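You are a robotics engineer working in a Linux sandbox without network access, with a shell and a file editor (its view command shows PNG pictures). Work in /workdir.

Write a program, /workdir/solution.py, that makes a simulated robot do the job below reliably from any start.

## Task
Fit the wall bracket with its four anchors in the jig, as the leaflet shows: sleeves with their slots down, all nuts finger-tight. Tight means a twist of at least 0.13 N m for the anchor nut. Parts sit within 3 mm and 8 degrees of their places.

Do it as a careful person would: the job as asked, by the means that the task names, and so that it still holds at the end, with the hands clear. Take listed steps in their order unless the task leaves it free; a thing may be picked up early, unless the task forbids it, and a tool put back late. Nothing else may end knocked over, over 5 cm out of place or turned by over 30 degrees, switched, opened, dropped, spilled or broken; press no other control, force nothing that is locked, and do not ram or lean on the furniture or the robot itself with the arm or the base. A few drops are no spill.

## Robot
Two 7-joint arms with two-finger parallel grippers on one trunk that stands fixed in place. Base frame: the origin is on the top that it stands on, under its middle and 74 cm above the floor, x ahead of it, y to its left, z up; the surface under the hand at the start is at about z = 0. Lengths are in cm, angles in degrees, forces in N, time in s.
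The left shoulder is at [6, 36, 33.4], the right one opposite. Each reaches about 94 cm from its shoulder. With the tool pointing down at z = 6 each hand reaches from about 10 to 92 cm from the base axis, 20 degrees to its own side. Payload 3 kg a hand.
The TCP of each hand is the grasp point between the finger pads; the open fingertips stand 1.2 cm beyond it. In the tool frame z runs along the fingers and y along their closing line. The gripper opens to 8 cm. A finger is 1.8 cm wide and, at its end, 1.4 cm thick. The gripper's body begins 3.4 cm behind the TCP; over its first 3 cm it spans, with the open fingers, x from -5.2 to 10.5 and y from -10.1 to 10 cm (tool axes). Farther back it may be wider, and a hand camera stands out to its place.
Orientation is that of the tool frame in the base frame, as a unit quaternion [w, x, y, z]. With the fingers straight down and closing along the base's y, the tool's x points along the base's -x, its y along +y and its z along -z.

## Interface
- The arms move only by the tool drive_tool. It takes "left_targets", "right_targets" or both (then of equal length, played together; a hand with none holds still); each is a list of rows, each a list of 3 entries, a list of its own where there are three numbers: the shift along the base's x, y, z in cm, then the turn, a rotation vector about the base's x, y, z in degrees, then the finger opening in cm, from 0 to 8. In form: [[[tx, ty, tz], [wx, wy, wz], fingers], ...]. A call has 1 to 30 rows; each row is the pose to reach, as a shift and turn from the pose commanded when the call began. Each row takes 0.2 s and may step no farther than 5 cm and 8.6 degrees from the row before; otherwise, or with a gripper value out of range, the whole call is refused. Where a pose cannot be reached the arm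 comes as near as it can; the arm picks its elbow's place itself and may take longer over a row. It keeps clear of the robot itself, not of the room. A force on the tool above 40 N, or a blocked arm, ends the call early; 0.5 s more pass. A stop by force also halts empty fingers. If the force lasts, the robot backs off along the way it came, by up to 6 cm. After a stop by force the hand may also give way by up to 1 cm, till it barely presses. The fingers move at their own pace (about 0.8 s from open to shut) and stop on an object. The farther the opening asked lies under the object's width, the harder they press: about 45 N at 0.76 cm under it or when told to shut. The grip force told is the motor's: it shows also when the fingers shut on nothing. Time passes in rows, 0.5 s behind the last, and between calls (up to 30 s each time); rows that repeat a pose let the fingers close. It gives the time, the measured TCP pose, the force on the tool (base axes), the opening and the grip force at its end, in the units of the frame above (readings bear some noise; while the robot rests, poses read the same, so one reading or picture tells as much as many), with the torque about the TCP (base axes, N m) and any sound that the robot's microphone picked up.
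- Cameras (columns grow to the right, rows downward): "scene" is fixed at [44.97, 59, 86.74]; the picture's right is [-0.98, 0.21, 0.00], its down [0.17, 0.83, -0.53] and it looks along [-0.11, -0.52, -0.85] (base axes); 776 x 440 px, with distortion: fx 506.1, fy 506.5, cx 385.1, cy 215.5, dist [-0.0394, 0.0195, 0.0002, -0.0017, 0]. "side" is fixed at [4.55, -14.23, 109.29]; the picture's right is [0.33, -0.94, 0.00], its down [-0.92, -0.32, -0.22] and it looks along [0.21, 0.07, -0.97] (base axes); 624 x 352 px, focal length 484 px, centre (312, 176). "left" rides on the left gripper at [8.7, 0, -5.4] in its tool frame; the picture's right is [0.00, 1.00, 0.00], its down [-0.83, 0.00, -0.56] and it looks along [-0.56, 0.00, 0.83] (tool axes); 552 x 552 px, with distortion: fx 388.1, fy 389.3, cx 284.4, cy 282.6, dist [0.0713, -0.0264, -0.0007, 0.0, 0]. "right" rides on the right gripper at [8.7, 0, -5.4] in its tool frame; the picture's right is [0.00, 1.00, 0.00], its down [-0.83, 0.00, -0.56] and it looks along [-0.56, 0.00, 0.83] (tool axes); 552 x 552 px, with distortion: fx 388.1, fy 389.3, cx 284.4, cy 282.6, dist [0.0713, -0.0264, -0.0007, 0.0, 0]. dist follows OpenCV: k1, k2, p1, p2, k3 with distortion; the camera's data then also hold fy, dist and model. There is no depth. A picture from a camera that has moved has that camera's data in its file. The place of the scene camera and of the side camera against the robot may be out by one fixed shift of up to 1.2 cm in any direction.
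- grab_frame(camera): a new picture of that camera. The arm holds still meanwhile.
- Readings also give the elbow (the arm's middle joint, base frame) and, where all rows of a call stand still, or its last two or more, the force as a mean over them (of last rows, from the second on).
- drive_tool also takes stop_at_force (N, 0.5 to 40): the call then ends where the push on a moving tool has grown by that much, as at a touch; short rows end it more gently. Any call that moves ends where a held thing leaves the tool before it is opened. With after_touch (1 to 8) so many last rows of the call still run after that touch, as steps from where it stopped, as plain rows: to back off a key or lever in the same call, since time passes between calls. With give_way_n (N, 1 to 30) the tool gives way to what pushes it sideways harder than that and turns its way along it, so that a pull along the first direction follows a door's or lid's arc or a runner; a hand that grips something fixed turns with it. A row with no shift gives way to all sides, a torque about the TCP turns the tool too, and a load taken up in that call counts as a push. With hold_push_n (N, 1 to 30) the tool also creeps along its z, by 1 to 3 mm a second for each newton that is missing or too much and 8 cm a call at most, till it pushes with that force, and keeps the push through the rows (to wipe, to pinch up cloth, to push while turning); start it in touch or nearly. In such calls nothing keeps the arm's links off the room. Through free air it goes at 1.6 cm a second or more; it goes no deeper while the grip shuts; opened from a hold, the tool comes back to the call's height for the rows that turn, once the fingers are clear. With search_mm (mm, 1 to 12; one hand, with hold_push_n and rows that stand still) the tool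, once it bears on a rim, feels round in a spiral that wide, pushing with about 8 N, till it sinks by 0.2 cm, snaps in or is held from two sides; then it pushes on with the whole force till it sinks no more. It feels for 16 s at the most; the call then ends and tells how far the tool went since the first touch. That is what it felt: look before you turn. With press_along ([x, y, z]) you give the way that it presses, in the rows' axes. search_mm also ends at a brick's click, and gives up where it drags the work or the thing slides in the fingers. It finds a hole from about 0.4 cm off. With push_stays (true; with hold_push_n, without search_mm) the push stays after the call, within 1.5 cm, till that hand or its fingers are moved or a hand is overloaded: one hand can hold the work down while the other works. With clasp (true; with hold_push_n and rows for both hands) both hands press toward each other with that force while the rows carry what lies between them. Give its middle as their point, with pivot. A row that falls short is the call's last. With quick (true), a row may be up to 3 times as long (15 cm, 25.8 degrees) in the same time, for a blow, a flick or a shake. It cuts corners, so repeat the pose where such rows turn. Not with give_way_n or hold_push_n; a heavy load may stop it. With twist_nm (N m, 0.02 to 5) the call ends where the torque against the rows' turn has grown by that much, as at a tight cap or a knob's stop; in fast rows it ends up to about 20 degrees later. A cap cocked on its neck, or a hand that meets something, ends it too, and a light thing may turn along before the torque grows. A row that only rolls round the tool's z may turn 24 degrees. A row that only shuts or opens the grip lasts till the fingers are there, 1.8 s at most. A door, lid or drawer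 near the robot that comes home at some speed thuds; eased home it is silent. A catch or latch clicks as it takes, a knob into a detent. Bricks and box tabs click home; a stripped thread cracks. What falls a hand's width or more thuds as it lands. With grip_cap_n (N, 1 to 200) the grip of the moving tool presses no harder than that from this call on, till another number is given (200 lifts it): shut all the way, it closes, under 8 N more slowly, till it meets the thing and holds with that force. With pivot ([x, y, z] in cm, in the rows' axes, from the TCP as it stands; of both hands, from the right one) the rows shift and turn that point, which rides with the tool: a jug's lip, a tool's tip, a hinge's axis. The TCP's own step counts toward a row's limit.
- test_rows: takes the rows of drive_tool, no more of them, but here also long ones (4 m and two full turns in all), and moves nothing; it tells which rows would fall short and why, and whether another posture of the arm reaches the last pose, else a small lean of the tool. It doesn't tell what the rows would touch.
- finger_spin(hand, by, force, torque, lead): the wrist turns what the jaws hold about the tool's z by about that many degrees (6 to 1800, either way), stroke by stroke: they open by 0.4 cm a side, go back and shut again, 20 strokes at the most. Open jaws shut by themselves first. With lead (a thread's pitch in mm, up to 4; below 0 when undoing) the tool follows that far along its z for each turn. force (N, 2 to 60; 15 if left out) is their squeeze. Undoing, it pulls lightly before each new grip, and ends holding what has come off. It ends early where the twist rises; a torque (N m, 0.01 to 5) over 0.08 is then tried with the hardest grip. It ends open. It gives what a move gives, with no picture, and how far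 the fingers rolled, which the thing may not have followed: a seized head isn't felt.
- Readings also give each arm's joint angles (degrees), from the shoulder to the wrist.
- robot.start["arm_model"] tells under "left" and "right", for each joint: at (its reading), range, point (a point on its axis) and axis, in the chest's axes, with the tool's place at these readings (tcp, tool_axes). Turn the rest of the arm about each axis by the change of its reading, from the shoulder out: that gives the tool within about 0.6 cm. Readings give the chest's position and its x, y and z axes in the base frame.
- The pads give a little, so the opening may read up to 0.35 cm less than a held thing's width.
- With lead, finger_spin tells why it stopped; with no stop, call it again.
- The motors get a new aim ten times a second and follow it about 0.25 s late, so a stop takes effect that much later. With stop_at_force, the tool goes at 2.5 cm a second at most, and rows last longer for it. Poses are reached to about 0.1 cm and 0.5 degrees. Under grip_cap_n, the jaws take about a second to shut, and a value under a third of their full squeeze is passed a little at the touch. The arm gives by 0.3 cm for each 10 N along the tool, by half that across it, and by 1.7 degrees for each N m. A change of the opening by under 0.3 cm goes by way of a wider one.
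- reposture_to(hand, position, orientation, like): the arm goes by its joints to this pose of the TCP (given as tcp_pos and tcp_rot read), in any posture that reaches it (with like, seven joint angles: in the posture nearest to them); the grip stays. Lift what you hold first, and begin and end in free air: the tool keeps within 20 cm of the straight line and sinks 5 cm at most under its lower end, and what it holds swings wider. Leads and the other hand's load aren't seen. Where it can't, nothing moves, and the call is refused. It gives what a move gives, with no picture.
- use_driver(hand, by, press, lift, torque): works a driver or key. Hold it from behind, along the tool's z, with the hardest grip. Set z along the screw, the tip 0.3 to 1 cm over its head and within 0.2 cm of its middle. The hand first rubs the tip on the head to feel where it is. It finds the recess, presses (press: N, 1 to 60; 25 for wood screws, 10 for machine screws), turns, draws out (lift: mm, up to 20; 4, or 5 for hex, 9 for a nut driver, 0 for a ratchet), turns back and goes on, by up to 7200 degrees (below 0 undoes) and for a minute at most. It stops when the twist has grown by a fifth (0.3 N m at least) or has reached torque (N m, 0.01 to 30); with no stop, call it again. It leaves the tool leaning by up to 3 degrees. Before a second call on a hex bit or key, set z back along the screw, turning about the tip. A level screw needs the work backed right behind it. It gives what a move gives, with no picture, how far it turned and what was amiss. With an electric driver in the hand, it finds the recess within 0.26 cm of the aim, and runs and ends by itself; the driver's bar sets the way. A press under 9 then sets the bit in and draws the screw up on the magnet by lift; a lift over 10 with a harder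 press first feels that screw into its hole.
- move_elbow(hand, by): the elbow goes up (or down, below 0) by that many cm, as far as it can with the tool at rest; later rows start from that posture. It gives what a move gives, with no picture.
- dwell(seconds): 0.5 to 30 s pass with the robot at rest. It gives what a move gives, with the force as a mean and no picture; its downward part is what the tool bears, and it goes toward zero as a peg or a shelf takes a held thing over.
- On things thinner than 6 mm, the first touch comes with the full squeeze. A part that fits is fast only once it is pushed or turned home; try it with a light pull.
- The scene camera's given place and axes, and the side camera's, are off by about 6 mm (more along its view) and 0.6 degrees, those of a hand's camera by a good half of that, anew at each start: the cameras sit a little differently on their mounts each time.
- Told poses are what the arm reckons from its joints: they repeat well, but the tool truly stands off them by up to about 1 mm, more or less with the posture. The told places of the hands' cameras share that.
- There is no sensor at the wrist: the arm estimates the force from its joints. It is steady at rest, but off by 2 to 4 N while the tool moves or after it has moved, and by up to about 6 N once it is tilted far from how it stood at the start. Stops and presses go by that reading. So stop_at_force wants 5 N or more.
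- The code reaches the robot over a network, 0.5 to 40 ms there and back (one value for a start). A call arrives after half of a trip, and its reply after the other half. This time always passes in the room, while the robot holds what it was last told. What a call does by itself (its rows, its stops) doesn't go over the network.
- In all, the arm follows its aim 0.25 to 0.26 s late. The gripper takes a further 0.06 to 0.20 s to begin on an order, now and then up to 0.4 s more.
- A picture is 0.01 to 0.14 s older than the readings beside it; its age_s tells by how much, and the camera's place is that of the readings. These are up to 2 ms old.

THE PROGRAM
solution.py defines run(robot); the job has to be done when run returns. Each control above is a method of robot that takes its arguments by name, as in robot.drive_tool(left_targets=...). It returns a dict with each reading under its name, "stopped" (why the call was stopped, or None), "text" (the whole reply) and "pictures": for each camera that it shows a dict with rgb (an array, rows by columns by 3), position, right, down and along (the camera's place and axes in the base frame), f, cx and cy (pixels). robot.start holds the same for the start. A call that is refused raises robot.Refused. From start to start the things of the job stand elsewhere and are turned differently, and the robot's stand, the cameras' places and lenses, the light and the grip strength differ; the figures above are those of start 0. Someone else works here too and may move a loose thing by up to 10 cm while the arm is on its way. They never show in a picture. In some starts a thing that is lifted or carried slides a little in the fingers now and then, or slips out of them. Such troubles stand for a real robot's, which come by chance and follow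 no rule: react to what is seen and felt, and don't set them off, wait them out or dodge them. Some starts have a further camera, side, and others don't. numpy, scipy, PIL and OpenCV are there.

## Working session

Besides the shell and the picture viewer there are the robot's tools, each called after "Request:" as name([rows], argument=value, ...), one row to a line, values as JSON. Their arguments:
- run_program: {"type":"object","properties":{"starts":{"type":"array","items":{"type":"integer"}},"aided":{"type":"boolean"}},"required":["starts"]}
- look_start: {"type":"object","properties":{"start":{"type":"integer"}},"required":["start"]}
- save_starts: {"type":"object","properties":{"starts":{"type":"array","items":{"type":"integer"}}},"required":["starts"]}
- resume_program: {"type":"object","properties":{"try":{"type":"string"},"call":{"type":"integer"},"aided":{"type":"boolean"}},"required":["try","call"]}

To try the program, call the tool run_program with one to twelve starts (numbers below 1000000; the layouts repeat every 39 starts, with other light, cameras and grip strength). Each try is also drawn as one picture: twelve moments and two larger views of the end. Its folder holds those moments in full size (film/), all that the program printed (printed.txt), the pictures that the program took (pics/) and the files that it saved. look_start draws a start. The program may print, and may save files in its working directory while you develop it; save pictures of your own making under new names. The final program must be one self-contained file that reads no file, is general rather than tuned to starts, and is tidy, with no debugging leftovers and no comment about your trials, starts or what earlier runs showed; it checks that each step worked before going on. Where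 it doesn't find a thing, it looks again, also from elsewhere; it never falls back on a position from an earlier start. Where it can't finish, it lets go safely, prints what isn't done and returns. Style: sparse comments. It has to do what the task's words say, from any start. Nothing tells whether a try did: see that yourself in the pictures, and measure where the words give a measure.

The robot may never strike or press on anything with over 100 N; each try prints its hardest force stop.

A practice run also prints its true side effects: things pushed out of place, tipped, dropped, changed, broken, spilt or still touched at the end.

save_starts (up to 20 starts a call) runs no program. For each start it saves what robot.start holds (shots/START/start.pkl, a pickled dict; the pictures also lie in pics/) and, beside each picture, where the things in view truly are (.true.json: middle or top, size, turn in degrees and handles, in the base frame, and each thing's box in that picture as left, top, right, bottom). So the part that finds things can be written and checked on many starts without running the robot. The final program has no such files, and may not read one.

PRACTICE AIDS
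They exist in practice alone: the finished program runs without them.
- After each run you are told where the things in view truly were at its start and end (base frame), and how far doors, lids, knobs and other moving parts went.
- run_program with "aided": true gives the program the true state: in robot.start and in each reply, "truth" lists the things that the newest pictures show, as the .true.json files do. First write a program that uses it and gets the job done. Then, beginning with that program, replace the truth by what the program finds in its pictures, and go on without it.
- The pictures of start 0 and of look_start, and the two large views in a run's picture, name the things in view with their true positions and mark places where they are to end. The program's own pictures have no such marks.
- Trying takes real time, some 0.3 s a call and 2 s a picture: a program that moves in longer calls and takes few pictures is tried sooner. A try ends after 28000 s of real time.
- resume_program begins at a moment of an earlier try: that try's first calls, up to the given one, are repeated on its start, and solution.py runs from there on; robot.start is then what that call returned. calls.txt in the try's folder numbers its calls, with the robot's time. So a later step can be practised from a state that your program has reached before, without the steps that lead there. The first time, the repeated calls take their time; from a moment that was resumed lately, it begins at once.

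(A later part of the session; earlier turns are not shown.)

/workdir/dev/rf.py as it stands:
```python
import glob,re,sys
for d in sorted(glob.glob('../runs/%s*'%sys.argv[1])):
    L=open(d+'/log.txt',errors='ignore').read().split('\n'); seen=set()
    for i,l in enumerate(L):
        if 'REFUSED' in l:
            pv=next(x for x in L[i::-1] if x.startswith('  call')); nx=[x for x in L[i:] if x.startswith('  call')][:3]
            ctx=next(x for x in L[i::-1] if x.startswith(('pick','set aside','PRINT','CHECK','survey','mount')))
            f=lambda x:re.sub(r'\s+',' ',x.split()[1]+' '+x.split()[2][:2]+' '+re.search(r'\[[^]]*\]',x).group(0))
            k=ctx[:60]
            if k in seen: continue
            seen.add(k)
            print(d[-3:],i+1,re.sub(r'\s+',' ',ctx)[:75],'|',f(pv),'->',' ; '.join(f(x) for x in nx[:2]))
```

```bash
cd /workdir/dev; sed -n 1,330p p6.py
```

```text
def recognise(tracers, part):
    """A loose part, fitted anew near the place where it was seen before."""
    angles = {'nut': (0, -15, 15, 30), 'bracket': (0, -3, 3)}.get(part.kind, (0,)) if part.tilt < 8 else (0, -4, 4)
    guess = seek(tracers, spun(part, angles), 1.0, close=True)[0]
    seen = refine(tracers, guess, *((0.1, 2.0) if part.tilt > 8 else (0.03, 0.3)))
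    seen.score = min(seen.score, seek(tracers[-1:], [seen], 0.1)[0].score + 0.15)
    return seen


def in_fingers(view, held):
    """A held part's pose in the tool frame, fitted anew."""
    tracers, model = [Tracer(view)] + [Tracer(view, golden=True)] * (held.kind == 'bolt'), EDGES[held.kind]
    pivot = held.pos + held.axis * GRIP_AT[held.kind]

    def moved(x):
        swing = turn([x[3], x[4], 0], 1)
        return Part(held.kind, pivot + x[:3] + swing @ (held.pos - pivot), swing @ held.rot @ rz(x[5]))

    def place(x, _):
        part = moved(x).carried(view.tcp, view.rot)
        return part.rot, part.pos

    def rating(x, shifts=np.zeros((1, 3))):
        features = (head_edges, tip_edges) if held.kind == 'bolt' else (model,)
        return np.mean([support(tracers, feature, place, x, shifts @ view.rot.T) for feature in features], 0)

    shifts, tried = lattice((0.3, 0.06), (0.06, 0.06), (1.0, 0.08)), []
    doubt = 0.05 * norm(shifts * [3, 3, 1])
    for pitch, spin in itertools.product(np.arange(-15, 15.1, 1.5), range(-30, 30, 10) if held.kind == 'bolt' else (0,)):
        scores = rating([0, 0, 0, 0, pitch, spin], shifts) - doubt - 0.004 * abs(pitch)
        tried.append((scores.max(), [*shifts[scores.argmax()], 0, pitch, spin]))
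    spin = {'bolt': 15, 'bracket': 0.5, 'nut': 2}.get(held.kind, 0.01)
    x = fit(tracers, model, place, np.zeros(6), [0.1, 0.04, 0.3, 0.5, 3, spin], (3, 2.5, 2), max(tried)[1])
    part = moved(x)
    part.score = rating(x)[0]
    note('  in fingers', held.kind, x, round(part.score, 2), 'grid', np.array(max(tried)[1]), round(max(tried)[0], 2))
    return part


def shows_brass(tracers, sleeve):
    """Whether the bare bolt shows where the sleeve's flank should be."""
    tones = []
    for tracer in tracers:
        flank = 0.8 * around(24, heading(tracer.view.pos - sleeve.pos) - 15)[:3, None] + np.outer(np.linspace(1.5, 5.3, 12), UP)
        pixels = tracer.view.project(flank + sleeve.pos)
        tones += list(tints(tracer.sample(tracer.smooth, pixels))[0][tracer.sample(tracer.free, pixels, cv2.INTER_NEAREST) > 0])
    return len(tones) < 12 or np.median(tones) > 0.04


def tip_at(tracers, stud, reach=0.5):
    """The bolt whose threaded end shows near that of the given one."""
    return refine(tracers, seek(tracers, [stud], reach, tip_edges, close=True)[0], 0.02, 0.1, tip_edges)


def perched(tracers, seat):
    """The washer that fits best as one that leans from the plate on the end of this seat's bolt, or lies on that end."""
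    tracers = tracers + [Tracer(tracer.view, golden=True) for tracer in tracers]
    guesses = [Part.centred('washer', seat.pos + R @ [0.4, 0, 1.03], R @ turn(EY, 47)) for R in map(rz, range(0, 360, 12))]
    guesses.append(Part('washer', at_height(seat.pos, TIP)))
    return max((refine(tracers, guess, 0.05, 4) for guess in seek(tracers, guesses, 0.48)[:4]), key=lambda part: part.score)


class Job:
    """The work, step by step."""

    def __init__(self, robot):
        readings = dict(robot.start)
        self.arms = left, right = [Arm(robot, hand, readings) for hand in HANDS]
        left.other, right.other = right, left
        self.site = Site()
        self.planner = Planner(self.site, self.arms)
        self.arm, self.way_out, self.surveys, self.tightened = left, [], 0, {}
        self.setbacks = (Trouble, robot.Refused, ValueError, cv2.error)

    # Getting about

    def swing(self, goal):
        """Goes over the goal by the joints, which keeps the elbow up; tells whether it did."""
        ends = self.planner.swing(self.arm, goal)
        if ends and norm(ends[0][1] - self.arm.pose()[0]) > 1.2:
            self.arm.move(ends[0][1])
        return bool(ends) and self.arm.reposture(*ends[1])

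    def swing_near(self, q):
        return self.swing(q) or self.swing(q + (self.arm.hub(q) - q) / 4)

    def cross(self, q, p, R):
        arm = self.arm
        change = np.abs(q - arm.joints())
        if (change[:6].max() > 25 or change[6] > 70) and not self.swing_near(q) and change[:6].max() > 40 and self.swing(arm.hub(q)):
            self.swing_near(q)
        if not arm.is_at(p, R):
            poses = self.planner.flight(arm, q)
            if poses is None:
                raise Unreached('there was no clear way')
            arm.follow(poses + [(p, R)], rest=1)

    def draw_back(self):
        """Takes the hand a little toward the middle of its own reach, and raises the elbow."""
        arm = self.arm
        p, R = arm.pose()
        shift = 6 * unit(at_height(arm.base + 35 * EX - p, 0))
        if hand_room(self.site.cloud(), (p + shift)[None], R[None], arm.opening)[0] > 0:
            arm.drive([(shift * k / 2, np.zeros(3)) for k in (1, 2)])
        arm.raise_elbow()

    def travel(self, q, p, R):
        """Goes high over the work to the pose p, R, which has the posture q."""
        self.way_out = []
        try:
            self.cross(q, p, R)
        except Unreached:
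            self.draw_back()
            self.cross(q, p, R)

    def fly_to(self, p, R):
        """Travels to a pose in free air, if the arm can take it."""
        q, cost = self.planner.rate(self.arm, p[None], R[None], self.arm.opening, self.site.cloud())
        if np.isfinite(cost[0]):
            self.travel(q[0], p, R)
        return np.isfinite(cost[0])

    def withdraw(self):
        """Back up to the travelling height, the way the hand came, or else edging away from the robot."""
        arm = self.arm
        p, R = arm.pose()
        way = [point for point in self.way_out if point[2] > p[2] + 0.05] or [p]
        top = self.site.height(R, arm.opening, arm.held)
        way += [at_height(way[-1], top)] if way[-1][2] < top - 0.1 else []
        for _ in range(4):
            try:
                arm.follow([(point, R) for point in way], step=3.0, rest=1)
                break
            except Unreached:
                p = arm.pose()[0]
                nearest = min((arm.base, arm.other.base, TRUNK), key=lambda base: norm((p - base)[:2]))
                away = unit(at_height(p - nearest if norm((p - arm.base)[:2]) < 70 else p - nearest + 3 * (arm.base - p), 0))
                way = [at_height(p + 3 * away, top)]
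        self.way_out = []

    def go_to_rest(self):
        arm, q = self.arm, self.arm.rest()
        p, R = (value[0] for value in arm.kin.forward(q)[:2])
        if self.surveys:
            self.travel(q, p, R)
        elif not arm.is_at(p, R) and not arm.reposture(q):
            raise Trouble('an arm could not go to its rest')

    def fold_to(self, q):
        arm = self.arm
        if not (arm.reposture(q) or arm.reposture((arm.rest() + PARKED) / 2) and arm.reposture(q)):
            raise Trouble('an arm found no way to or from its parking place')

    def park(self):
        if not self.arm.parked:
            self.go_to_rest()
            self.fold_to(PARKED)
            self.arm.parked = True

    def use(self, arm):
        """Brings this arm out, and the other one out of its way."""
        if arm is not self.arm:
            self.park()
            self.arm = arm
        if arm.parked:
            self.fold_to(arm.rest())
            arm.parked = False

    # Looking

    def view_from(self, p, R):
        q, solved = self.arm.kin.solve(p[None], R[None], self.arm.seeds(p[None], R[None]), 30)
        return [self.arm.look()] if solved[0] and self.arm.reposture(q[0], p, R) else []

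    def view_down(self, camera, pitch=34.3):
        return self.view_from(camera - tool(0, pitch) @ CAMERA_AT, tool(0, pitch))

    def prepare(self):
        """Finds the jig, and measures each hand camera's mount by it."""
        for self.arm in self.arms:
            self.arm.move(at_height(self.arm.pose()[0], 38))
        self.use(self.arms[0])
        for camera in ((38, 4, 48), (30, -8, 46), (30, 20, 46), (44, -16, 48), (44, 26, 48)):
            found = [find_jig(view) for view in self.view_down(np.array(camera, float))]
            if found and found[0][1] > 0.4:
                break
        else:
            raise Trouble('the jig was not found')
        for arm in self.arms:
            self.use(arm)
            self.measure_mount(found[0][0] if arm is self.arms[0] else self.arms[0].jig)
        self.site.jig = np.mean([arm.jig for arm in self.arms], 0)

    def measure_mount(self, jig):
        arm, views = self.arm, []
        bearing = heading(jig[:3] - arm.kin.base)
        for offset in (0, 25):
            for yaw, pitch, z, back in ((-90, 0, 19, 0), (-20, 0, 19, 0), (50, 0, 19, 0), (110, 0, 19, 0), (170, 0, 19, 0),
                                        (90, 30, 24, 6), (0, 35, 18, 6), (0, -15, 18, -12)):
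                yaw = bearing + arm.side * (yaw - offset)
                views += self.view_from(at_height(jig, z) + back * rz(yaw) @ EX, tool(yaw, pitch))
            arm.jig, score = calibrate(views, jig) if len(views) > 4 else (jig, 0)
            note('mount', arm.hand, arm.jig, arm.mount.offset, score, len(views))
            if score > 0.55:
                return
        raise Trouble('the jig was not seen clearly')

    def survey(self, known=()):
        """Looks the whole table over for the parts besides the known ones, from other places each time."""
        site, views = self.site, []
        shift = np.array([(0, 0), (-3, 6), (3, -6), (-5, -3)][self.surveys % 4])
        for arm in (self.arm, self.arm.other):
            self.use(arm)
            self.go_to_rest()
            ys = [y for y in site.jig[1] + shift[1] + np.arange(-48, 49, 16) if (y > 0) == (arm.side > 0)][::arm.side]
            taken = []
            for x, pitch, row in ((41, 27, ys[::-1]), (24, 34.3, ys)):
                for y in row:
                    taken += self.view_down(np.array([x + shift[0], y, 40.0]), pitch)
            if taken and not self.surveys:
                balance(taken)
            views += taken
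        self.surveys += 1
        bases = [(arm.base, 8.0) for arm in self.arms] + [(TRUNK, 6.0)]
        found = Survey(views, [-4, site.jig[1] - 63], [66, site.jig[1] + 63], site.jig, bases)
        wanted = {kind: len(site.vacant(kind)) - sum(part.kind == kind for part in known) for kind in KINDS}
        site.loose = [*known, *found.find_parts([*site.fitted.values(), *known], wanted)]
        site.boards.update(found.boards)
        site.leaflet = site.leaflet if found.leaflet is None else found.leaflet
        note('survey', site.leaflet, site.boards, *site.loose)

    def seated(self, tracers, kind, corner, allowance=0.0):
        """The part as it shows in its place in the jig, or None."""
        seat = self.site.seat(kind, corner, self.arm.jig)
        tracers = [tracer for tracer in tracers if tracer.shows(seat.top)]
        if not tracers or (kind == 'sleeve' and shows_brass(tracers, seat)):
            return None
        guesses = spun(seat, range(0, 60, 10) if kind == 'nut' else (-2, 0, 2) if kind == 'bracket' else (0,))
        guesses += [guess.carried(rise * UP, np.eye(3)) for guess in guesses for rise in (0.5, 1.0) if kind == 'nut']
        model = washer_outline if kind == 'washer' else None
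        part = refine(tracers, seek(tracers, guesses, 0.25, model)[0], 0.1, 0.5, model)
        note('  seated?', kind, corner, part.middle - seat.middle, round(part.score, 2), round(part.tilt, 1), round(wrap(part.yaw - seat.yaw, 60), 1))
        off = norm((part.middle - seat.middle) * [1, 1, kind != 'nut'])
        return part if part.score > LEAST_SEATED[kind] - allowance and off < 0.4 + 4 * allowance else None

    def watch_tips(self, tracers):
        """Notes how the bolts stand."""
        for corner in range(4):
            socket = placed(CORNERS, self.arm.jig)[corner] + UP * (DECK + self.arm.jig[2])
            watching = [tracer for tracer in tracers if tracer.shows(socket + UP * LENGTH['bolt'])]
            if ('bolt', corner) in self.site.fitted and watching:
                stud = tip_at(watching, Part('bolt', socket + self.site.lean[corner]))
                note('  tip', corner, stud.top - socket, round(stud.score, 2))
                if stud.score > 0.45:
                    self.site.lean[corner] = at_height(stud.top - socket, 0)

    def views_of_jig(self):
        """Tracers of ever more views of the jig with the empty hand."""
        bearing = heading(self.site.jig[:3] - self.arm.kin.base)
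        for yaw in (0, 80, -80):
            R = tool(bearing + yaw, 12)
            if self.fly_to(at_height(self.site.jig, 21) + 5 * rz(bearing + yaw) @ EX, R):
                yield Tracer(self.arm.look())

    def confirm(self, kind, corner):
        """The part as it shows in its place, from where the hand is or else from more sides."""
        tracers = []
        for tracer in itertools.chain([Tracer(self.arm.look())], self.views_of_jig()):
            tracers.append(tracer)
            self.watch_tips(tracers)
            part = self.seated(tracers, kind, corner)
            if part:
                self.site.fit(part, corner)
                return part
        raise Trouble(f'a {kind} is not in its place')

    def inspect(self):
        """Finds out anew what is in the jig, as far as it shows; gives the washers that hang on a bolt's end."""
        site, tracers = self.site, list(self.views_of_jig())
        if not tracers:
            raise Trouble('the jig cannot be looked at')
        self.watch_tips(tracers)
        for kind in KINDS[KINDS.index(site.due() or 'nut')::-1]:
            for corner in (corner for corner in site.corners(kind) if not site.covered(kind, corner)):
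                part = self.seated(tracers, kind, corner, 0.05 if site.fitted.pop((kind, corner), None) else 0)
                if part:
                    site.fit(part, corner)
                if kind == 'nut' and (not part or part.pos[2] > site.seat(kind, corner).pos[2] + 0.3):
                    self.tightened.pop(corner, None)
        hanging = [perched(tracers, site.seat('washer', corner, self.arm.jig)) for corner in site.vacant('washer') if site.due() == 'washer']
        note('  hanging?', *hanging)
        return [part for part in hanging if part.score > 0.36]

    # Handling

    def approach(self, grip):
        """Brings the open fingers round the part; gives the part as seen, or None if it has to be planned for anew."""
        arm, part, R = grip.arm, grip.part, grip.R
        self.use(arm)
        arm.opening = grip.gap
        self.travel(grip.q, grip.route[-1], R)
        if not arm.can_follow([(point, R) for point in grip.route[-2::-1]]):
            raise Unreached(f'a {part.kind} is out of reach')
        if abs(arm.read('finger_gap') - grip.gap) > 0.2:
            arm.fingers(grip.gap)
        tracers, route = [], grip.route
        for near in (False, True):
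            if near:
                self.way_out = route[1:]
                arm.follow([(point, R) for point in route[-2:1:-1] if point[2] > above[2]] + [(above, R)], rest=1)
            tracers.append(Tracer(arm.look()))
            seen = recognise(tracers, part)
            note('  seen', seen, seen.middle - grip.part.middle)
            if seen.score < LEAST_SCORE[part.kind] - (0.13 if part.kind in RINGS and part.tilt > 20 else 0.05):
                raise Trouble(f'a {part.kind} is no longer where it was')
            swing = rz(wrap(seen.yaw - grip.part.yaw, 60) if part.lying or part.kind in ('bracket', 'nut') else 0)
            reverse = part.kind == 'sleeve' and slot_side(tracers, seen) < -0.25 * len(tracers)
            if reverse and not part.lying:
                raise Trouble('a sleeve stands upside down')
            if reverse or norm(seen.middle - grip.part.middle) > 0.6 or norm(rotvec(swing)) > 10:
                self.site.loose[self.site.loose.index(grip.part)] = flipped(seen) if reverse else seen
                self.withdraw()
                return None
            part, R = seen, swing @ grip.R
            route = grip.route + at_height(seen.middle + swing @ (grip.p - grip.part.middle) - grip.p, 0)
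            above = route[1] + unit(route[2] - route[1]) * max(0.3, 3.2 - norm(route[1] - route[0]))
        self.way_out = route[1:]
        arm.follow([(point, R) for point in (above, route[1])], step=1.0, stop_at_force=10)
```

```bash
cd /workdir/dev; sed -n 330,640p p6.py; cat p7.py
```

```text
        arm.follow([(point, R) for point in (above, route[1])], step=1.0, stop_at_force=10)
        arm.follow([(point, R) for point in steps(route[1], route[0], [route[0][2]])], rest=1, stop_at_force=10)
        if arm.pose()[0][2] > route[0][2] + 0.2:
            raise Trouble(f'the fingers met something on the way to a {part.kind}')
        return part

    def pick(self, grip):
        """Takes a part and lifts it; tells whether it was where the plan had it."""
        note('pick', grip.arm.hand, grip.part, 'yaw', round(heading(grip.R[:, 1]) - 90), 'pitch', round(np.degrees(np.arcsin(grip.R[2, 0]))), 'cost', round(grip.cost, 2), grip.q)
        try:
            part = self.approach(grip)
            if part is None:
                return False
            arm = self.arm
            if grip.pinch:
                arm.descend(arm.pose()[0][2] - 0.6, 0.08, 6)
                arm.move(arm.pose()[0] + 0.08 * UP)
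            if not -0.3 < arm.shut() - grip.width < 0.35:
                raise Trouble(f'the fingers did not get hold of a {part.kind}')
        except Unreached:
            self.planner.barred.append(grip)
            self.withdraw()
            return False
        except Trouble:
            self.planner.failed.append(grip)
            raise
        p, R = arm.pose()
        held = part.carried(-p @ R, R.T)
        centring = (held.pos + held.axis * GRIP_AT[part.kind]) * [part.kind in ('bolt', 'sleeve', 'washer') and not part.lying, 1, 0]
        arm.held, arm.width = Part(part.kind, held.pos - centring, grip.held.rot), arm.read('finger_gap')
        self.site.loose.remove(grip.part)
        self.withdraw()
        return True

    def check_load(self):
        """Measures how the part lies in the fingers."""
        view = self.arm.look()
        held = in_fingers(view, self.arm.held)
        if held.score > 0.3:
            self.arm.held = held
        return view

    def release(self):
        self.arm.let_go(self.arm.width + 0.8)
        self.withdraw()

    def set_aside(self):
        """Sets what is held down on a free piece of the table."""
        arm = self.arm
        self.check_load()
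        found = self.planner.deposit(arm, arm.held, arm.pose()[0])
        if found is None:
            raise Trouble(f'there is no room to set a {arm.held.kind} down')
        p, R, q = found
        note('set aside', arm.held.kind, p, 'pitch', round(np.degrees(np.arcsin(R[2, 0]))))
        self.travel(q, at_height(p, self.site.height(R, arm.opening, arm.held)), R)
        arm.move(p + 1.8 * UP, R)
        arm.follow([(point, R) for point in steps(p + 1.8 * UP, p - 0.4 * UP, [p[2]])], stop_at_force=6)
        self.site.loose.append(at_rest(arm.held.carried(*arm.pose())))
        self.release()

    def line_up(self, corner):
        """Brings the held part over its place; gives the tool's pose for letting go."""
        arm, kind = self.arm, self.arm.held.kind
        for looks in range(4):
            found = self.planner.insertion(arm, arm.held, corner)
            if found is None:
                raise Trouble(f'a {kind} cannot be brought to its place as it is held')
            p, R, q = found
            if looks and norm(rotvec(R @ arm.pose()[1].T)) < 25:
                return p, R
            aside = 3.0 if R[2, 0] > 0.2 and kind != 'bolt' else 0.0
            self.travel(q, at_height(p - aside * unit(at_height(R[:, 0], 0)), self.site.height(R, arm.opening, arm.held)), R)
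            view = self.check_load()
            self.watch_tips([Tracer(view, solid(arm.held.carried(view.tcp, view.rot)))])
        raise Trouble(f'a {kind} keeps shifting in the fingers')

    def lower(self, corner, aside):
        """Lowers the held part into its place, with the aim shifted aside; tells whether it went in."""
        arm, kind = self.arm, self.arm.held.kind
        p, R = self.line_up(corner)
        p = p + rz(heading(R[:, 1]) - 90) @ at_height(aside, 0)
        entry = p + UP * ((SOCKET_TOP if kind == 'bolt' else TIP) + arm.jig[2] - (p + R @ arm.held.pos)[2])
        arm.move(at_height(p, arm.pose()[0][2]), R)
        arm.settle(entry + 0.45 * UP, R, arm.held.pos)
        here, R = arm.pose()
        beyond = {'bolt': 0.7, 'bracket': 0.5, 'nut': 0.3}.get(kind, 0.0)
        free = arm.follow([(point, R) for point in steps(here, at_height(here, p[2] - beyond), [entry[2], p[2], p[2] - beyond])], stop_at_force=7)
        short = arm.pose()[0][2] - p[2]
        note('  lowered', kind, corner, 'short', round(short, 2), 'off', (arm.pose()[0] - p)[:2])
        if free and beyond > 0.4 and short < 0.15 - beyond:
            return False
        return short < {'sleeve': entry[2] - p[2] - 2.5, 'washer': 0.15}.get(kind, 0.33)

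    def install(self, corner):
        """Puts the held part in its place."""
        arm, kind = self.arm, self.arm.held.kind
        for aside in AIMS:
            if self.lower(corner, aside) and (kind != 'nut' or self.start_nut()):
                break
            self.withdraw()
        else:
            raise Trouble(f'a {kind} did not go into its place')
        checkpoint(self, kind, corner)
        self.site.fitted[kind, corner] = self.site.seat(kind, corner)
        if kind == 'nut':
            self.run_down(at_height(arm.held.carried(*arm.pose()).pos, TIP + arm.jig[2] - 0.2))
        self.release()
        self.confirm(kind, corner)

    # Nuts

    def start_nut(self):
        """Turns the held nut on the bolt's end; tells whether the thread took it."""
        arm = self.arm
        p, angle = arm.pose()[0], min(290, arm.roll_left(arm.joints(), -1) - 15)
        arm.roll(-angle, arm.held.carried(*arm.pose()).pos, -LEAD * angle / 360 * UP)
        note('  started', angle, 'sank', round(p[2] - arm.pose()[0][2], 3), 'of', round(LEAD * angle / 360, 3))
        return p[2] - arm.pose()[0][2] > 0.5 * LEAD * angle / 360

    def squeeze_nut(self, force):
        gap = self.arm.shut(force)
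        if not 1.7 < gap < 2.3:
            raise Trouble('a nut is no longer on its bolt')
        return gap

    def run_down(self, foot):
        """Spins the nut whose foot is at this place down, with so light a grip that the fingers ride over it in the end."""
        arm, lowest_start, force = self.arm, SEAT['nut'] + self.arm.jig[2] + 0.1, SPIN_GRIP
        for _ in range(16):
            arm.let_go(NUT_GAP)
            p, back = arm.pose()[0], np.clip((arm.roll_left(arm.joints(), 1) - 15) // 60 * 60, 0, 300)
            arm.roll(back, p, at_height(foot, max(foot[2], lowest_start) + NUT_HOLD) - p)
            gap = self.squeeze_nut(force)
            if gap > PRIED:
                arm.let_go(NUT_GAP)
                arm.roll(-30, arm.pose()[0])
                gap = self.squeeze_nut(force)
            # The stroke ends with the fingers on the corners of a nut that stands still.
            angle = np.clip((arm.roll_left(arm.joints(), -1) - 45) // 60 * 60 + 30, 30, 270)
            sink = LEAD * angle / 360 * UP
            followed = arm.roll(-angle, arm.pose()[0], -sink) and arm.read('finger_gap') < max(PRIED, gap + 0.05)
            note('  stroke', back, angle, followed, foot, arm.read('finger_gap'), arm.read('grasp_force'), arm.read('ft_force'))
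            if followed and foot[2] > lowest_start - 0.45:
                foot = foot - sink
            elif foot[2] < lowest_start + 0.4:
                return
            else:
                force = TIGHTENING_GRIPS[0]
        raise Trouble('a nut does not come down')

    def tighten(self, corner, force):
        """Turns a nut on until its corners pry the fingers apart against this squeeze."""
        checkpoint(self, 'tighten', corner, force)
        nut = self.site.fitted['nut', corner]
        for near in (False, True):
            arm, q, p, R = self.planner.nut_grip(nut)
            self.use(arm)
            arm.opening = NUT_GAP
            self.travel(q, at_height(p, self.site.height(R, NUT_GAP)), R)
            if not near:
                nut = self.confirm('nut', corner)
        arm.settle(p + 1.3 * UP, R)
        if not arm.descend(p[2], 0.3) and arm.pose()[0][2] > p[2] + 0.3:
            raise Trouble('the fingers met something on the way to a nut')
        gaps = [self.squeeze_nut(force)]
        for k in range(8):
            arm.roll(-12, arm.pose()[0], step=4)
            gaps.append(arm.read('finger_gap'))
            note('  tight', corner, force, k, arm.read('finger_gap'), arm.read('grasp_force'), arm.read('wrist_torque'))
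            if gaps[-1] > max(PRIED, min(gaps) + 0.06):
                self.tightened[corner] = force
                break
        else:
            self.run_down(nut.pos)
        arm.let_go(NUT_GAP)
        self.withdraw()

    # The order of the work

    def move_away(self, parts):
        """Moves one of the parts to a free place; tells whether the hand could get at any."""
        grip = self.planner.best_grip(parts, lambda grip: self.planner.deposit(grip.arm, grip.held, grip.p, grip.part))
        if grip and self.pick(grip):
            self.set_aside()
        return grip is not None

    def blockers(self, part, bolts):
        """The loose parts that keep the hand from a part; standing bolts count as fixed unless bolts is set."""
        movable = [other for other in self.site.loose if other is not part and (bolts or other.kind != 'bolt' or other.lying)]
        staying = [other for other in self.site.loose if other not in movable] + list(self.site.fitted.values())
        grip = self.planner.best_grip([part], scenery=staying)
        if grip is None:
            return []
        path = samples(grip.route)
        return [other for other in movable if hand_room(solid(other), path, np.tile(grip.R, (len(path), 1, 1)), grip.gap).min() <= 0]

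    def free(self, parts, bolts=False, depth=2):
        """Moves one of the parts, or else something that keeps the hand from them."""
        if self.move_away(parts):
            return True
        for part in parts if depth else ():
            self.planner.shunned.append(part.middle)
            if self.free(self.blockers(part, bolts), bolts, depth - 1):
                return True
            self.planner.shunned.pop()
        return False

    def in_the_way(self):
        """The loose parts that the growing assembly would shut in."""
        site, out = self.site, []
        for part in site.loose:
            if part.kind != 'bolt' and not getattr(part, 'cleared', False):
                near = norm(part.middle[:2] - site.jig[:2]) < 24
                limit = 2.2 if part.kind != 'washer' else np.inf
                if site.on_jig(part) or (near and not self.planner.best_grip([part], scenery=site.assembly(part.kind), limit=limit)):
                    out.append(part)
                else:
                    part.cleared = True
        return out

    def advance(self, kind):
        """One more part of the kind goes into the jig, or something is moved to that end."""
        site, planner = self.site, self.planner
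        corner = site.vacant(kind)[0]
        parts = [part for part in site.loose if part.kind == kind]
        if not parts:
            raise Trouble(f'a {kind} was not found')
        blocking = self.in_the_way()
        if self.free(blocking):
            return
        lost = [part for part in blocking if site.on_jig(part) or not planner.best_grip([part], scenery=site.assembly(part.kind))]
        if self.free(lost, bolts=True):
            return
        if any(site.on_jig(part) for part in blocking):
            raise Trouble('no hand can get at a part that lies on the jig')
        for part in blocking:
            part.cleared = True
        grip = planner.best_grip(parts, lambda grip: planner.insertion(grip.arm, grip.held, corner, grip.part), square=kind == 'nut')
        if grip is None:
            if not self.free(parts, bolts=True):
                planner.barred.clear()
                raise Trouble(f'no hand can get at a {kind}')
        elif self.pick(grip):
            self.install(corner)

    def empty_hand(self):
        arm = self.arm
        if arm.held is None and arm.opening < 0.5:
            arm.fingers(max(arm.read('finger_gap'), arm.width) + 1.0)
        if self.surveys:
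            self.withdraw()
        if arm.held is not None:
            self.set_aside()

    def recover(self):
        """Gets the hand out and empty, and takes stock."""
        self.empty_hand()
        self.survey(self.inspect() if self.site.fitted else ())

    def next_step(self):
        """Does the next piece of the work; tells whether there was any."""
        if self.site.due():
            self.advance(self.site.due())
            return True
        for force, corner in itertools.product(TIGHTENING_GRIPS, CROSSWISE):
            if self.tightened.get(corner, 0) < force:
                self.tighten(corner, force)
                return True
        self.inspect()
        return len(self.tightened) < 4

    def assemble(self, step=None):
        troubles, step = 0, step or self.survey
        for _ in range(140):
            try:
                if step() is False:
                    return
                step = self.next_step
            except self.setbacks as trouble:
                troubles, step = troubles + 1, self.recover
                if troubles > 20:
                    raise
                print('Trying again:', trouble)
        raise Trouble('the work makes no headway')

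    def undone(self):
        missing = [f'{len(self.site.vacant(kind))} x {kind} not fitted' for kind in KINDS if self.site.vacant(kind)]
        slack = sum(self.tightened.get(corner, 0) < TIGHTENING_GRIPS[-1] for corner in range(4))
        askew = not missing and norm(self.site.lean.mean(0)) > 0.3
        return missing + [f'{slack} x nut not tightened'] * (slack > 0) + ['the bracket stands askew'] * bool(askew)

    def put_down(self):
        """Lowers whatever is still held straight down until it rests, and lets go."""
        if self.arm.held is not None:
            self.arm.descend(0.0, 0.4, 6)
            self.release()

    def leave(self):
        """Empties the hand and takes it clear of the work."""
        for step in (self.empty_hand, self.put_down, self.park):
            try:
                step()
            except self.setbacks as trouble:
                print('While clearing the hands:', trouble)


def run(robot):
    job = Job(robot)
    try:
        job.prepare()
        job.assemble()
    except Exception as error:
        print('Giving up:', error)
    job.leave()
    print('Not done: ' + '; '.join(job.undone()) if job.undone() else 'The bracket is fitted and its nuts are tight.')
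```

```bash
cd /workdir/dev; cat lb.sh lg.sh; ls /workdir/runs | tail -14; ls /workdir/runs/020_start314; python3 rf.py 020 | head -80 | cut -c1-260
```

```text
#!/bin/bash
# brief log: lb.sh run from to
F='s/bracket \[[^]]* 11.1\] y[-0-9]* t0 \?//; s/sleeve \[[^]]* 5.8\] y[-0-9]* t[0-9]* \?//g; s/bolt \[[^]]* 5.9\] y[-0-9]* t0 \?//g; s/ \[[-0-9., ]*\] \[[-0-9. ]*\] #/ #/; s/grid.*//'
W=400 ./lg.sh $1 $2 $3 all | grep -av "^ tip" | sed "$F" | grep -av "^ TRUTH *$" | cut -c1-${C:-170}
#!/bin/bash
# lg.sh run from to [all]
sed -n "$2,$3p" /workdir/runs/$1/log.txt | if [ -z "$4" ]; then grep -av "^  call\|^  test\|^cpu"; else grep -av "^  test\|^cpu\|grab_frame"; fi | sed "s/'head pan[^]]*\]',\?//; s/'stops so far[^']*',\?//; s/  */ /g; s/\[ /[/g; s/ \[\]$//; s/ call //; s/drive_tool/dr/; s/reposture_to/rp/; s/; the commanded pose.*//; s/the force on the tool changed by as much as was asked/touch/; s/ \(#[0-9]*\) [0-9]*s/ \1/" | cut -c1-${W:-200}
018_start256
019_start223
020_start314
020_start320
020_start326
020_start331
020_start335
020_start337
020_start340
020_start342
020_start346
020_start347
020_start348
020_start350
calls.txt
film
film.png
log.txt
pics
printed.txt
record.pkl
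solution.py
314 1300 pick left <nut [ 17.2 -29.37 0.43] y17 t0 s0.76> yaw 7 pitch 44 cost 8.0 [6 | left gr [23.1 43.05 30.58] -> left re [ 23.8 -21.59 27.32] ; left dr [ 17.34 -29.24 17.71]
326 80 pick right <sleeve [21.58 28.62 2.94] y-0 t0 s0.65> yaw 12 pitch 0 cost 1.3 | right re [ 28.51 -62.89 41.91] -> right re [28.13 20.33 27.82] ; right dr [21.51 28.55 18.08]
326 182 pick right <bolt [26.78 42.77 5.75] y0 t0 s0.60> yaw 84 pitch -20 cost 1.48 | right dr [35.2 23.11 17.65] -> right re [33.41 31.57 32.04] ; right dr [26.79 42.65 21.51]
331 385 pick right <bolt [19.66 20.94 5.87] y0 t0 s0.60> yaw 72 pitch 0 cost 0.17 [ | right dr [ 36.02 -30.06 17.77] -> right re [25.59 14.21 28.86] ; right dr [20.21 20.5 22. ]
335 898 pick left <nut [ 8.53 -8.81 0.44] y34 t0 s0.82> yaw -266 pitch 0 cost 3.53  | left dr [12.04 -3.99 20.33] -> left re [16.39 -6.97 23.64] ; left dr [ 9.35 -8.7 17.85]
337 225 pick right <bolt [28.64 45.76 5.82] y0 t0 s0.53> yaw 72 pitch -20 cost 1.74 | right dr [28.77 18.13 17.57] -> right re [35.8 34.46 32.96] ; right dr [28.6 45.65 21.49]
340 1488 CHECKPOINT 59 end call 932 clock 1352.8 | right dr [36.86 16.67 20.97] -> right re [ 29.04 -62.32 41.99] ; right re [ 13.93 -36. 100.03]
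346 230 pick right <bolt [11.33 16.99 5.8 ] y-0 t0 s0.71> yaw 48 pitch 0 cost 0.13  | right dr [35.06 -7.09 17.63] -> right re [19.31 12.09 28.02] ; right dr [16.09 14.38 25.34]
350 150 pick right <bolt [26.93 42.1 5.8 ] y-0 t0 s0.58> yaw -108 pitch 20 cost 1.2 | right dr [35.31 23.21 17.64] -> right re [32.5 28.03 31.13] ; right dr [25.9 38.78 21.48]
350 1087 pick right <nut [16.96 22.62 0.37] y32 t0 s0.76> yaw -8 pitch 10 cost 2.34  | right re [ 28.52 -62.75 41.99] -> right re [23.75 16.36 26.12] ; right dr [16.92 22.57 17.3 ]
```

```bash
cd /workdir/dev; grep -an "Trying\|^pick\|survey\|set aside" /workdir/runs/020_start314/log.txt | cut -c1-230 | sed -n 18,70p; sed -n 1298,1330p /workdir/runs/020_start314/log.txt | cut -c1-330
```

```text
559:pick left <washer [ 29.92 -26.31   2.06] y0 t0 s0.76> yaw -112 pitch 0 cost 1.04 [ 68.98  31.02  -0.01  99.39  -0.    49.59 -43.02]
613:pick left <washer [ 29.73 -31.31   2.05] y0 t0 s0.75> yaw -112 pitch 0 cost 1.06 [ 70.56  39.05  -0.01  85.73   0.    55.22 -41.44]
664:pick left <washer [ 29.59 -36.31   2.08] y0 t0 s0.76> yaw -112 pitch 0 cost 1.3 [ 71.92  49.22  -0.01  67.92   0.    62.86 -40.09]
705:pick left <nut [ 19.55 -14.13   0.45] y19 t0 s0.81> yaw -191 pitch 0 cost 0.07 [  74.84    9.23   -0.    133.29   -0.     37.48 -115.95]
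786:pick left <nut [ 49.94 -20.05   0.5 ] y-61 t0 s0.00> yaw -241 pitch 0 cost 0.46 [  51.89   38.66   -0.01   86.16    0.     55.18 -188.87]
878:pick right <nut [28.02 19.94  0.5 ] y119 t0 s0.00> yaw -211 pitch 0 cost 0.61 [ 68.51  20.83  -0.   115.77  -0.    43.39 -80.92]
964:pick right <nut [ 17.2  -29.38   0.42] y18 t0 s0.79> yaw 48 pitch 44 cost 7.76 [ 26.91 -13.35  14.99 159.13  -1.92  77.48  -6.46]
972:pick left <nut [ 17.2  -29.38   0.42] y18 t0 s0.79> yaw 8 pitch 44 cost 8.41 [64.28 36.79  6.82 92.42 42.2  68.56 55.62]
983:pick right <nut [ 17.2  -29.38   0.42] y18 t0 s0.79> yaw 18 pitch 44 cost 9.71 [ 33.26 -12.86 -11.11 158.82   1.49  77.65   4.74]
994:pick left <nut [ 17.2  -29.38   0.42] y18 t0 s0.79> yaw 48 pitch 44 cost 10.67 [ 48.45  28.16  29.45 114.61  57.51  28.45  70.91]
1005:pick left <nut [ 17.2  -29.38   0.42] y18 t0 s0.79> yaw 28 pitch 44 cost 11.7 [ 54.7   31.1   18.82 105.51  47.8   48.76  64.38]
1011:pick right <nut [ 17.2  -29.38   0.42] y18 t0 s0.79> yaw -2 pitch 44 cost 13.77 [ 30.87 -14.17 -22.08 159.53   4.31  76.69  11.06]
1022:PRINT Trying again: no hand can get at a nut
1076:survey [54.14 11.06  0.    4.  ] {'washers': array([ 27.22, -28.73,  -0.19,  -2.16]), 'pegs': array([35.56, 23.5 , -0.13,  0.01]), 'rack': array([16.86, 15.28, -0.06, -9.72])} <nut [ 17.17 -29.39   0.41] y17 t0 s0.78>
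1078:pick left <nut [ 17.17 -29.39   0.41] y17 t0 s0.78> yaw 7 pitch 44 cost 8.02 [64.6  37.15  6.44 91.7  41.88 69.48 55.2 ]
1085:pick right <nut [ 17.17 -29.39   0.41] y17 t0 s0.78> yaw 47 pitch 44 cost 8.22 [ 27.13 -13.29  14.13 159.1   -1.8   77.54  -6.07]
1096:pick right <nut [ 17.17 -29.39   0.41] y17 t0 s0.78> yaw 17 pitch 44 cost 9.14 [ 33.57 -13.03 -12.08 158.94   1.57  77.62   5.16]
1104:pick left <nut [ 17.17 -29.39   0.41] y17 t0 s0.78> yaw 47 pitch 40 cost 10.52 [ 53.01  26.93  24.54 114.31  52.28  29.68  76.04]
1115:pick left <nut [ 17.17 -29.39   0.41] y17 t0 s0.78> yaw 27 pitch 44 cost 11.72 [ 54.86  31.36  18.57 104.96  47.25  49.66  64.09]
1121:PRINT Trying again: no hand can get at a nut
1175:survey [54.14 11.06  0.    4.  ] {'washers': array([ 27.19, -28.73,  -0.15,  -2.17]), 'pegs': array([35.55, 23.5 , -0.15,  0.03]), 'rack': array([16.84, 15.28, -0.1 , -9.72])} <nut [ 17.18 -29.38   0.42] y19 t0 s0.78>
1177:pick right <nut [ 17.18 -29.38   0.42] y19 t0 s0.78> yaw 49 pitch 44 cost 7.68 [ 26.77 -13.48  15.71 159.24  -1.97  77.43  -6.78]
1184:pick left <nut [ 17.18 -29.38   0.42] y19 t0 s0.78> yaw 9 pitch 44 cost 8.44 [64.03 36.49  7.17 93.04 42.48 67.76 55.99]
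1195:pick right <nut [ 17.18 -29.38   0.42] y19 t0 s0.78> yaw 19 pitch 44 cost 9.73 [ 33.18 -12.82 -10.47 158.81   1.4   77.66   4.45]
1206:pick left <nut [ 17.18 -29.38   0.42] y19 t0 s0.78> yaw 49 pitch 44 cost 10.71 [ 48.13  28.15  30.03 114.9   57.91  27.52  71.16]
1217:pick left <nut [ 17.18 -29.38   0.42] y19 t0 s0.78> yaw 29 pitch 44 cost 11.72 [ 54.64  30.88  19.02 105.98  48.29  47.98  64.62]
1223:pick right <nut [ 17.18 -29.38   0.42] y19 t0 s0.78> yaw -1 pitch 44 cost 13.73 [ 30.88 -14.03 -21.53 159.44   4.25  76.74  10.76]
1243:PRINT Trying again: no hand can get at a nut
1297:survey [54.14 11.06  0.    4.  ] {'washers': array([ 27.22, -28.72,  -0.2 ,  -2.11]), 'pegs': array([35.56, 23.48, -0.1 ,  0.05]), 'rack': array([16.85, 15.27, -0.1 , -9.73])} <nut [ 17.2  -29.37   0.43] y17 t0 s0.76>
1299:pick left <nut [ 17.2  -29.37   0.43] y17 t0 s0.76> yaw 7 pitch 44 cost 8.0 [64.4  36.92  6.67 92.18 42.08 68.91 55.43]
1307:pick right <nut [ 17.2  -29.37   0.43] y17 t0 s0.76> yaw 47 pitch 44 cost 8.2 [ 27.08 -13.27  14.58 159.1   -1.89  77.48  -6.28]
1318:pick right <nut [ 17.2  -29.37   0.43] y17 t0 s0.76> yaw 17 pitch 44 cost 9.12 [ 33.43 -12.89 -11.51 158.84   1.54  77.62   4.91]
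1326:pick left <nut [ 17.2  -29.37   0.43] y17 t0 s0.76> yaw 47 pitch 40 cost 10.63 [ 52.74  26.89  24.94 114.56  52.49  29.05  76.3 ]
1337:pick left <nut [ 17.2  -29.37   0.43] y17 t0 s0.76> yaw 27 pitch 44 cost 11.7 [ 54.75  31.19  18.73 105.33  47.6   49.1   64.24]
1343:pick right <nut [ 17.2  -29.37   0.43] y17 t0 s0.76> yaw -3 pitch 44 cost 13.81 [ 30.97 -14.26 -22.43 159.6    4.34  76.64  11.24]
1354:PRINT Trying again: no hand can get at a nut
1408:survey [54.14 11.06  0.    4.  ] {'washers': array([ 27.22, -28.71,  -0.2 ,  -2.17]), 'pegs': array([35.57, 23.49, -0.15,  0.02]), 'rack': array([16.84, 15.28, -0.12, -9.73])} <nut [ 17.19 -29.39   0.44] y17 t0 s0.80>
1410:pick left <nut [ 17.19 -29.39   0.44] y17 t0 s0.80> yaw 7 pitch 44 cost 7.97 [64.61 37.2   6.41 91.64 41.85 69.53 55.15]
1417:pick right <nut [ 17.19 -29.39   0.44] y17 t0 s0.80> yaw 47 pitch 44 cost 8.2 [ 27.11 -13.2   14.08 159.08  -1.82  77.48  -6.04]
1428:pick right <nut [ 17.19 -29.39   0.44] y17 t0 s0.80> yaw 17 pitch 44 cost 9.12 [ 33.52 -12.95 -12.08 158.91   1.59  77.57   5.15]
1436:pick left <nut [ 17.19 -29.39   0.44] y17 t0 s0.80> yaw 47 pitch 40 cost 10.55 [ 53.02  26.97  24.5  114.27  52.28  29.73  75.97]
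1447:pick left <nut [ 17.19 -29.39   0.44] y17 t0 s0.80> yaw 27 pitch 44 cost 11.71 [ 54.85  31.42  18.55 104.91  47.21  49.71  64.05]
1453:pick right <nut [ 17.19 -29.39   0.44] y17 t0 s0.80> yaw -3 pitch 44 cost 13.87 [ 30.96 -14.4  -22.92 159.73   4.35  76.56  11.49]
1464:PRINT Trying again: no hand can get at a nut
1518:survey [54.14 11.06  0.    4.  ] {'washers': array([ 27.21, -28.73,  -0.22,  -2.17]), 'pegs': array([35.56, 23.5 , -0.17,  0.05]), 'rack': array([16.84, 15.28, -0.05, -9.75])} <nut [ 17.16 -29.4    0.39] y17 t0 s0.79>
1520:pick left <nut [ 17.16 -29.4    0.39] y17 t0 s0.79> yaw 7 pitch 44 cost 8.03 [64.48 36.98  6.61 92.01 42.02 69.07 55.42]
1527:pick right <nut [ 17.16 -29.4    0.39] y17 t0 s0.79> yaw 47 pitch 44 cost 8.22 [ 27.   -13.4   14.56 159.16  -1.82  77.55  -6.26]
1538:pick right <nut [ 17.16 -29.4    0.39] y17 t0 s0.79> yaw 17 pitch 44 cost 9.16 [ 33.47 -13.04 -11.71 158.93   1.51  77.67   5.  ]
1546:pick left <nut [ 17.16 -29.4    0.39] y17 t0 s0.79> yaw 47 pitch 44 cost 10.68 [ 48.85  28.13  28.92 114.4   57.34  29.09  70.73]
1557:pick left <nut [ 17.16 -29.4    0.39] y17 t0 s0.79> yaw 27 pitch 44 cost 11.73 [ 54.81  31.24  18.7  105.19  47.48  49.25  64.25]
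1563:pick right <nut [ 17.16 -29.4    0.39] y17 t0 s0.79> yaw -3 pitch 44 cost 13.86 [ 30.96 -14.43 -22.6  159.69   4.26  76.69  11.35]
1574:PRINT Trying again: no hand can get at a nut
1628:survey [54.14 11.06  0.    4.  ] {'washers': array([ 27.19, -28.72,  -0.16,  -2.18]), 'pegs': array([35.56, 23.51, -0.14,  0.03]), 'rack': array([16.86, 15.28, -0.09, -9.75])} <nut [ 17.18 -29.34   0.43] y18 t0 s0.78>
CHECKPOINT 55 advance nut call 851 clock 1277.0
pick left <nut [ 17.2  -29.37   0.43] y17 t0 s0.76> yaw 7 pitch 44 cost 8.0 [64.4  36.92  6.67 92.18 42.08 68.91 55.43]
  REFUSED reposture_to it found no way there; nothing moved
  call left reposture_to 1286.3 [ 23.8  -21.59  27.32] 3.29 0.0 [0.2, 2.4, -0.2] [ 58.4  18.3   6.3 104.4  31.1  70.7  55.5] #853 1244s 
  call left drive_tool 1287.8 [ 17.34 -29.24  17.71] 3.29 0.1 [-0.1, 2.0, -1.5] [60.4 37.1 11.6 92.8 39.5 67.4 56.9] #854 1245s 
  test left hand would fall short: row 2, 3 (row 2: the arm would meet the robot's body; short by 2.6 cm and 0.0 degrees; no clear posture reaches the last pose from here; it does with the tool turned by [-9.0, 10.0, 7.0] degrees about the base axes)
  call left drive_tool 1288.7 [ 17.36 -29.24  17.73] 3.29 0.1 [-0.6, 2.3, -1.9] [60.4 37.  11.6 92.9 39.5 67.3 56.9] #856 1246s 
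cpu 1.2
CHECKPOINT 56 advance nut call 856 clock 1288.7
pick right <nut [ 17.2  -29.37   0.43] y17 t0 s0.76> yaw 47 pitch 44 cost 8.2 [ 27.08 -13.27  14.58 159.1   -1.89  77.48  -6.28]
  call left drive_tool 1291.1 [ 17.29 -29.3   20.69] 3.29 0.0 [-0.6, 1.1, -2.3] [60.1 34.5 11.8 92.6 39.1 69.5 58.8] #857 1249s 
  call left reposture_to 1295.4 [28.42 62.8  41.97] 3.29 0.0 [-0.5, 2.6, -2.6] [-48.9 -38.4  -1.  141.5  -0.5  76.9   0.6] #858 1251s 
  call left reposture_to 1298.4 [ 13.91  36.03 100.02] 3.29 0.1 [-0.8, 3.1, -2.1] [  0.  -44.8   0.   59.6  -0.1 100.3   0. ] #859 1253s 
  call right reposture_to 1301.5 [ 28.49 -62.78  41.96] 3.21 0.1 [-0.5, -0.8, 2.9] [-48.5 -38.4  -1.1 141.5  -0.7  76.8   0.7] #860 1255s 
  call right reposture_to 1304.3 [ 22.97 -23.07  20.67] 3.21 0.0 [0.0, -1.4, 3.1] [ 27.  -18.   14.8 157.9  -1.2  83.2  -7.5] #861 1257s 
  call right drive_tool 1305.2 [ 22.99 -23.15  17.73] 3.21 0.0 [-0.7, 0.3, 2.2] [ 26.5 -13.4  15.1 159.1  -1.8  77.5  -6.3] #862 1257s 
  test right hand would fall short: row 2, 3 (row 2: the arm would meet the robot's body; short by 1.4 cm and 0.0 degrees; no clear posture reaches the last pose from here; it does with the tool turned by [-13.0, 2.0, 7.0] degrees about the base axes)
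  call right drive_tool 1306.1 [ 22.97 -23.15  17.74] 3.21 0.2 [-0.6, 0.0, 2.4] [ 26.5 -13.4  15.1 159.2  -1.8  77.4  -6.4] #864 1258s 
cpu 1.7
CHECKPOINT 57 advance nut call 864 clock 1306.1
pick right <nut [ 17.2  -29.37   0.43] y17 t0 s0.76> yaw 17 pitch 44 cost 9.12 [ 33.43 -12.89 -11.51 158.84   1.54  77.62   4.91]
  call right drive_tool 1308.4 [ 22.92 -23.16  20.68] 3.21 0.1 [-0.6, -2.5, 1.0] [ 26.9 -18.3  14.8 158.2  -1.1  83.   -7.6] #865 1261s 
  call right reposture_to 1309.8 [ 25.38 -26.77  20.74] 3.21 0.0 [-0.5, -0.4, -0.4] [ 31.5 -17.3  -9.5 157.5   1.6  83.5   5.4] #866 1262s 
  call right drive_tool 1310.7 [ 25.27 -26.89  17.64] 3.21 0.1 [0.2, -0.5, 1.1] [ 31.5 -12.6  -9.5 158.9   1.9  77.6   4.4] #867 1263s 
  test right hand would fall short: row 2, 3 (row 2: the arm would meet the robot's body; short by 1.3 cm and 0.0 degrees; no clear posture reaches the last pose from here; it does with the tool turned by [-10.0, 8.0, 7.0] degrees about the base axes)
  call right drive_tool 1311.6 [ 25.27 -26.89  17.65] 3.21 0.0 [0.3, -0.2, 1.0] [ 31.5 -12.7  -9.5 158.9   1.9  77.6   4.4] #869 1264s 
cpu 1.6
CHECKPOINT 58 advance nut call 869 clock 1311.6
pick left <nut [ 17.2  -29.37   0.43] y17 t0 s0.76> yaw 47 pitch 40 cost 10.63 [ 52.74  26.89  24.94 114.56  52.49  29.05  76.3 ]
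  call right drive_tool 1314.5 [ 25.26 -26.8   20.74] 3.21 0.1 [0.1, -1.0, 1.1] [ 31.1 -17.6  -9.1 157.7   1.6  83.5   5.3] #870 1267s 
  call right reposture_to 1317.4 [ 28.51 -62.83  41.98] 3.21 0.0 [0.8, -0.3, 2.8] [-48.6 -38.2  -1.2 141.2  -0.5  77.    0.7] #871 1269s 
  call right reposture_to 1320.4 [ 13.96 -35.94 100.07] 3.21 0.1 [-0.4, -0.5, 4.8] [ -0.2 -44.9  -0.1  59.9   0.3 100.    0. ] #872 1270s 
  call left reposture_to 1323.4 [28.47 62.8  41.99] 3.29 0.0 [-0.6, 3.5, -1.9] [-48.4 -38.3  -1.3 141.3  -0.6  76.9   0.5] #873 1272s 
```

```bash
cd /workdir/runs/020_start314; ls film; sed -n 964,1022p log.txt | grep -a "test\|pick" | cut -c1-300; ls pics | head -5
```

```text
00_0s.png
01_56s.png
02_150s.png
03_237s.png
04_458s.png
05_699s.png
06_960s.png
07_1183s.png
08_1616s.png
09_1991s.png
10_2580s.png
11_2788s.png
pick right <nut [ 17.2  -29.38   0.42] y18 t0 s0.79> yaw 48 pitch 44 cost 7.76 [ 26.91 -13.35  14.99 159.13  -1.92  77.48  -6.46]
  test right hand would fall short: row 2, 3 (row 2: the arm would meet the robot's body; short by 1.5 cm and 0.0 degrees; no clear posture reaches the last pose from here; it does with the tool turned by [-13.0, 1.0, 7.0] degrees about the base axes)
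pick left <nut [ 17.2  -29.38   0.42] y18 t0 s0.79> yaw 8 pitch 44 cost 8.41 [64.28 36.79  6.82 92.42 42.2  68.56 55.62]
  test left hand would fall short: row 2, 3 (row 2: the arm would meet the robot's body; short by 2.7 cm and 0.0 degrees; no clear posture reaches the last pose from here; it does with the tool turned by [-9.0, 9.0, 7.0] degrees about the base axes)
pick right <nut [ 17.2  -29.38   0.42] y18 t0 s0.79> yaw 18 pitch 44 cost 9.71 [ 33.26 -12.86 -11.11 158.82   1.49  77.65   4.74]
  test right hand would fall short: row 2, 3 (row 2: the arm would meet the robot's body; short by 1.3 cm and 0.0 degrees; no clear posture reaches the last pose from here; it does with the tool turned by [-11.0, 8.0, 7.0] degrees about the base axes)
pick left <nut [ 17.2  -29.38   0.42] y18 t0 s0.79> yaw 48 pitch 44 cost 10.67 [ 48.45  28.16  29.45 114.61  57.51  28.45  70.91]
  test left hand would fall short: row 2, 3 (row 2: the arm would meet the robot's body; short by 2.5 cm and 0.0 degrees; no clear posture reaches the last pose from here; it does with the tool turned by [-13.0, 1.0, 7.0] degrees about the base axes)
pick left <nut [ 17.2  -29.38   0.42] y18 t0 s0.79> yaw 28 pitch 44 cost 11.7 [ 54.7   31.1   18.82 105.51  47.8   48.76  64.38]
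  test left hand would fall short: row 2, 3 (row 2: the arm would meet the robot's body; short by 2.4 cm and 0.0 degrees; no clear posture reaches the last pose from here; it does with the tool turned by [-12.0, 6.0, 7.0] degrees about the base axes)
pick right <nut [ 17.2  -29.38   0.42] y18 t0 s0.79> yaw -2 pitch 44 cost 13.77 [ 30.87 -14.17 -22.08 159.53   4.31  76.69  11.06]
  test right hand would fall short: row 3 (row 3: the arm would meet the robot's body; short by 0.4 cm and 0.0 degrees; no clear posture reaches the last pose from here; it does with the tool turned by [-11.0, 0.0, 10.0] degrees about the base axes)
000_left.json
000_left.png
000_right.json
000_right.png
000_scene.json
```

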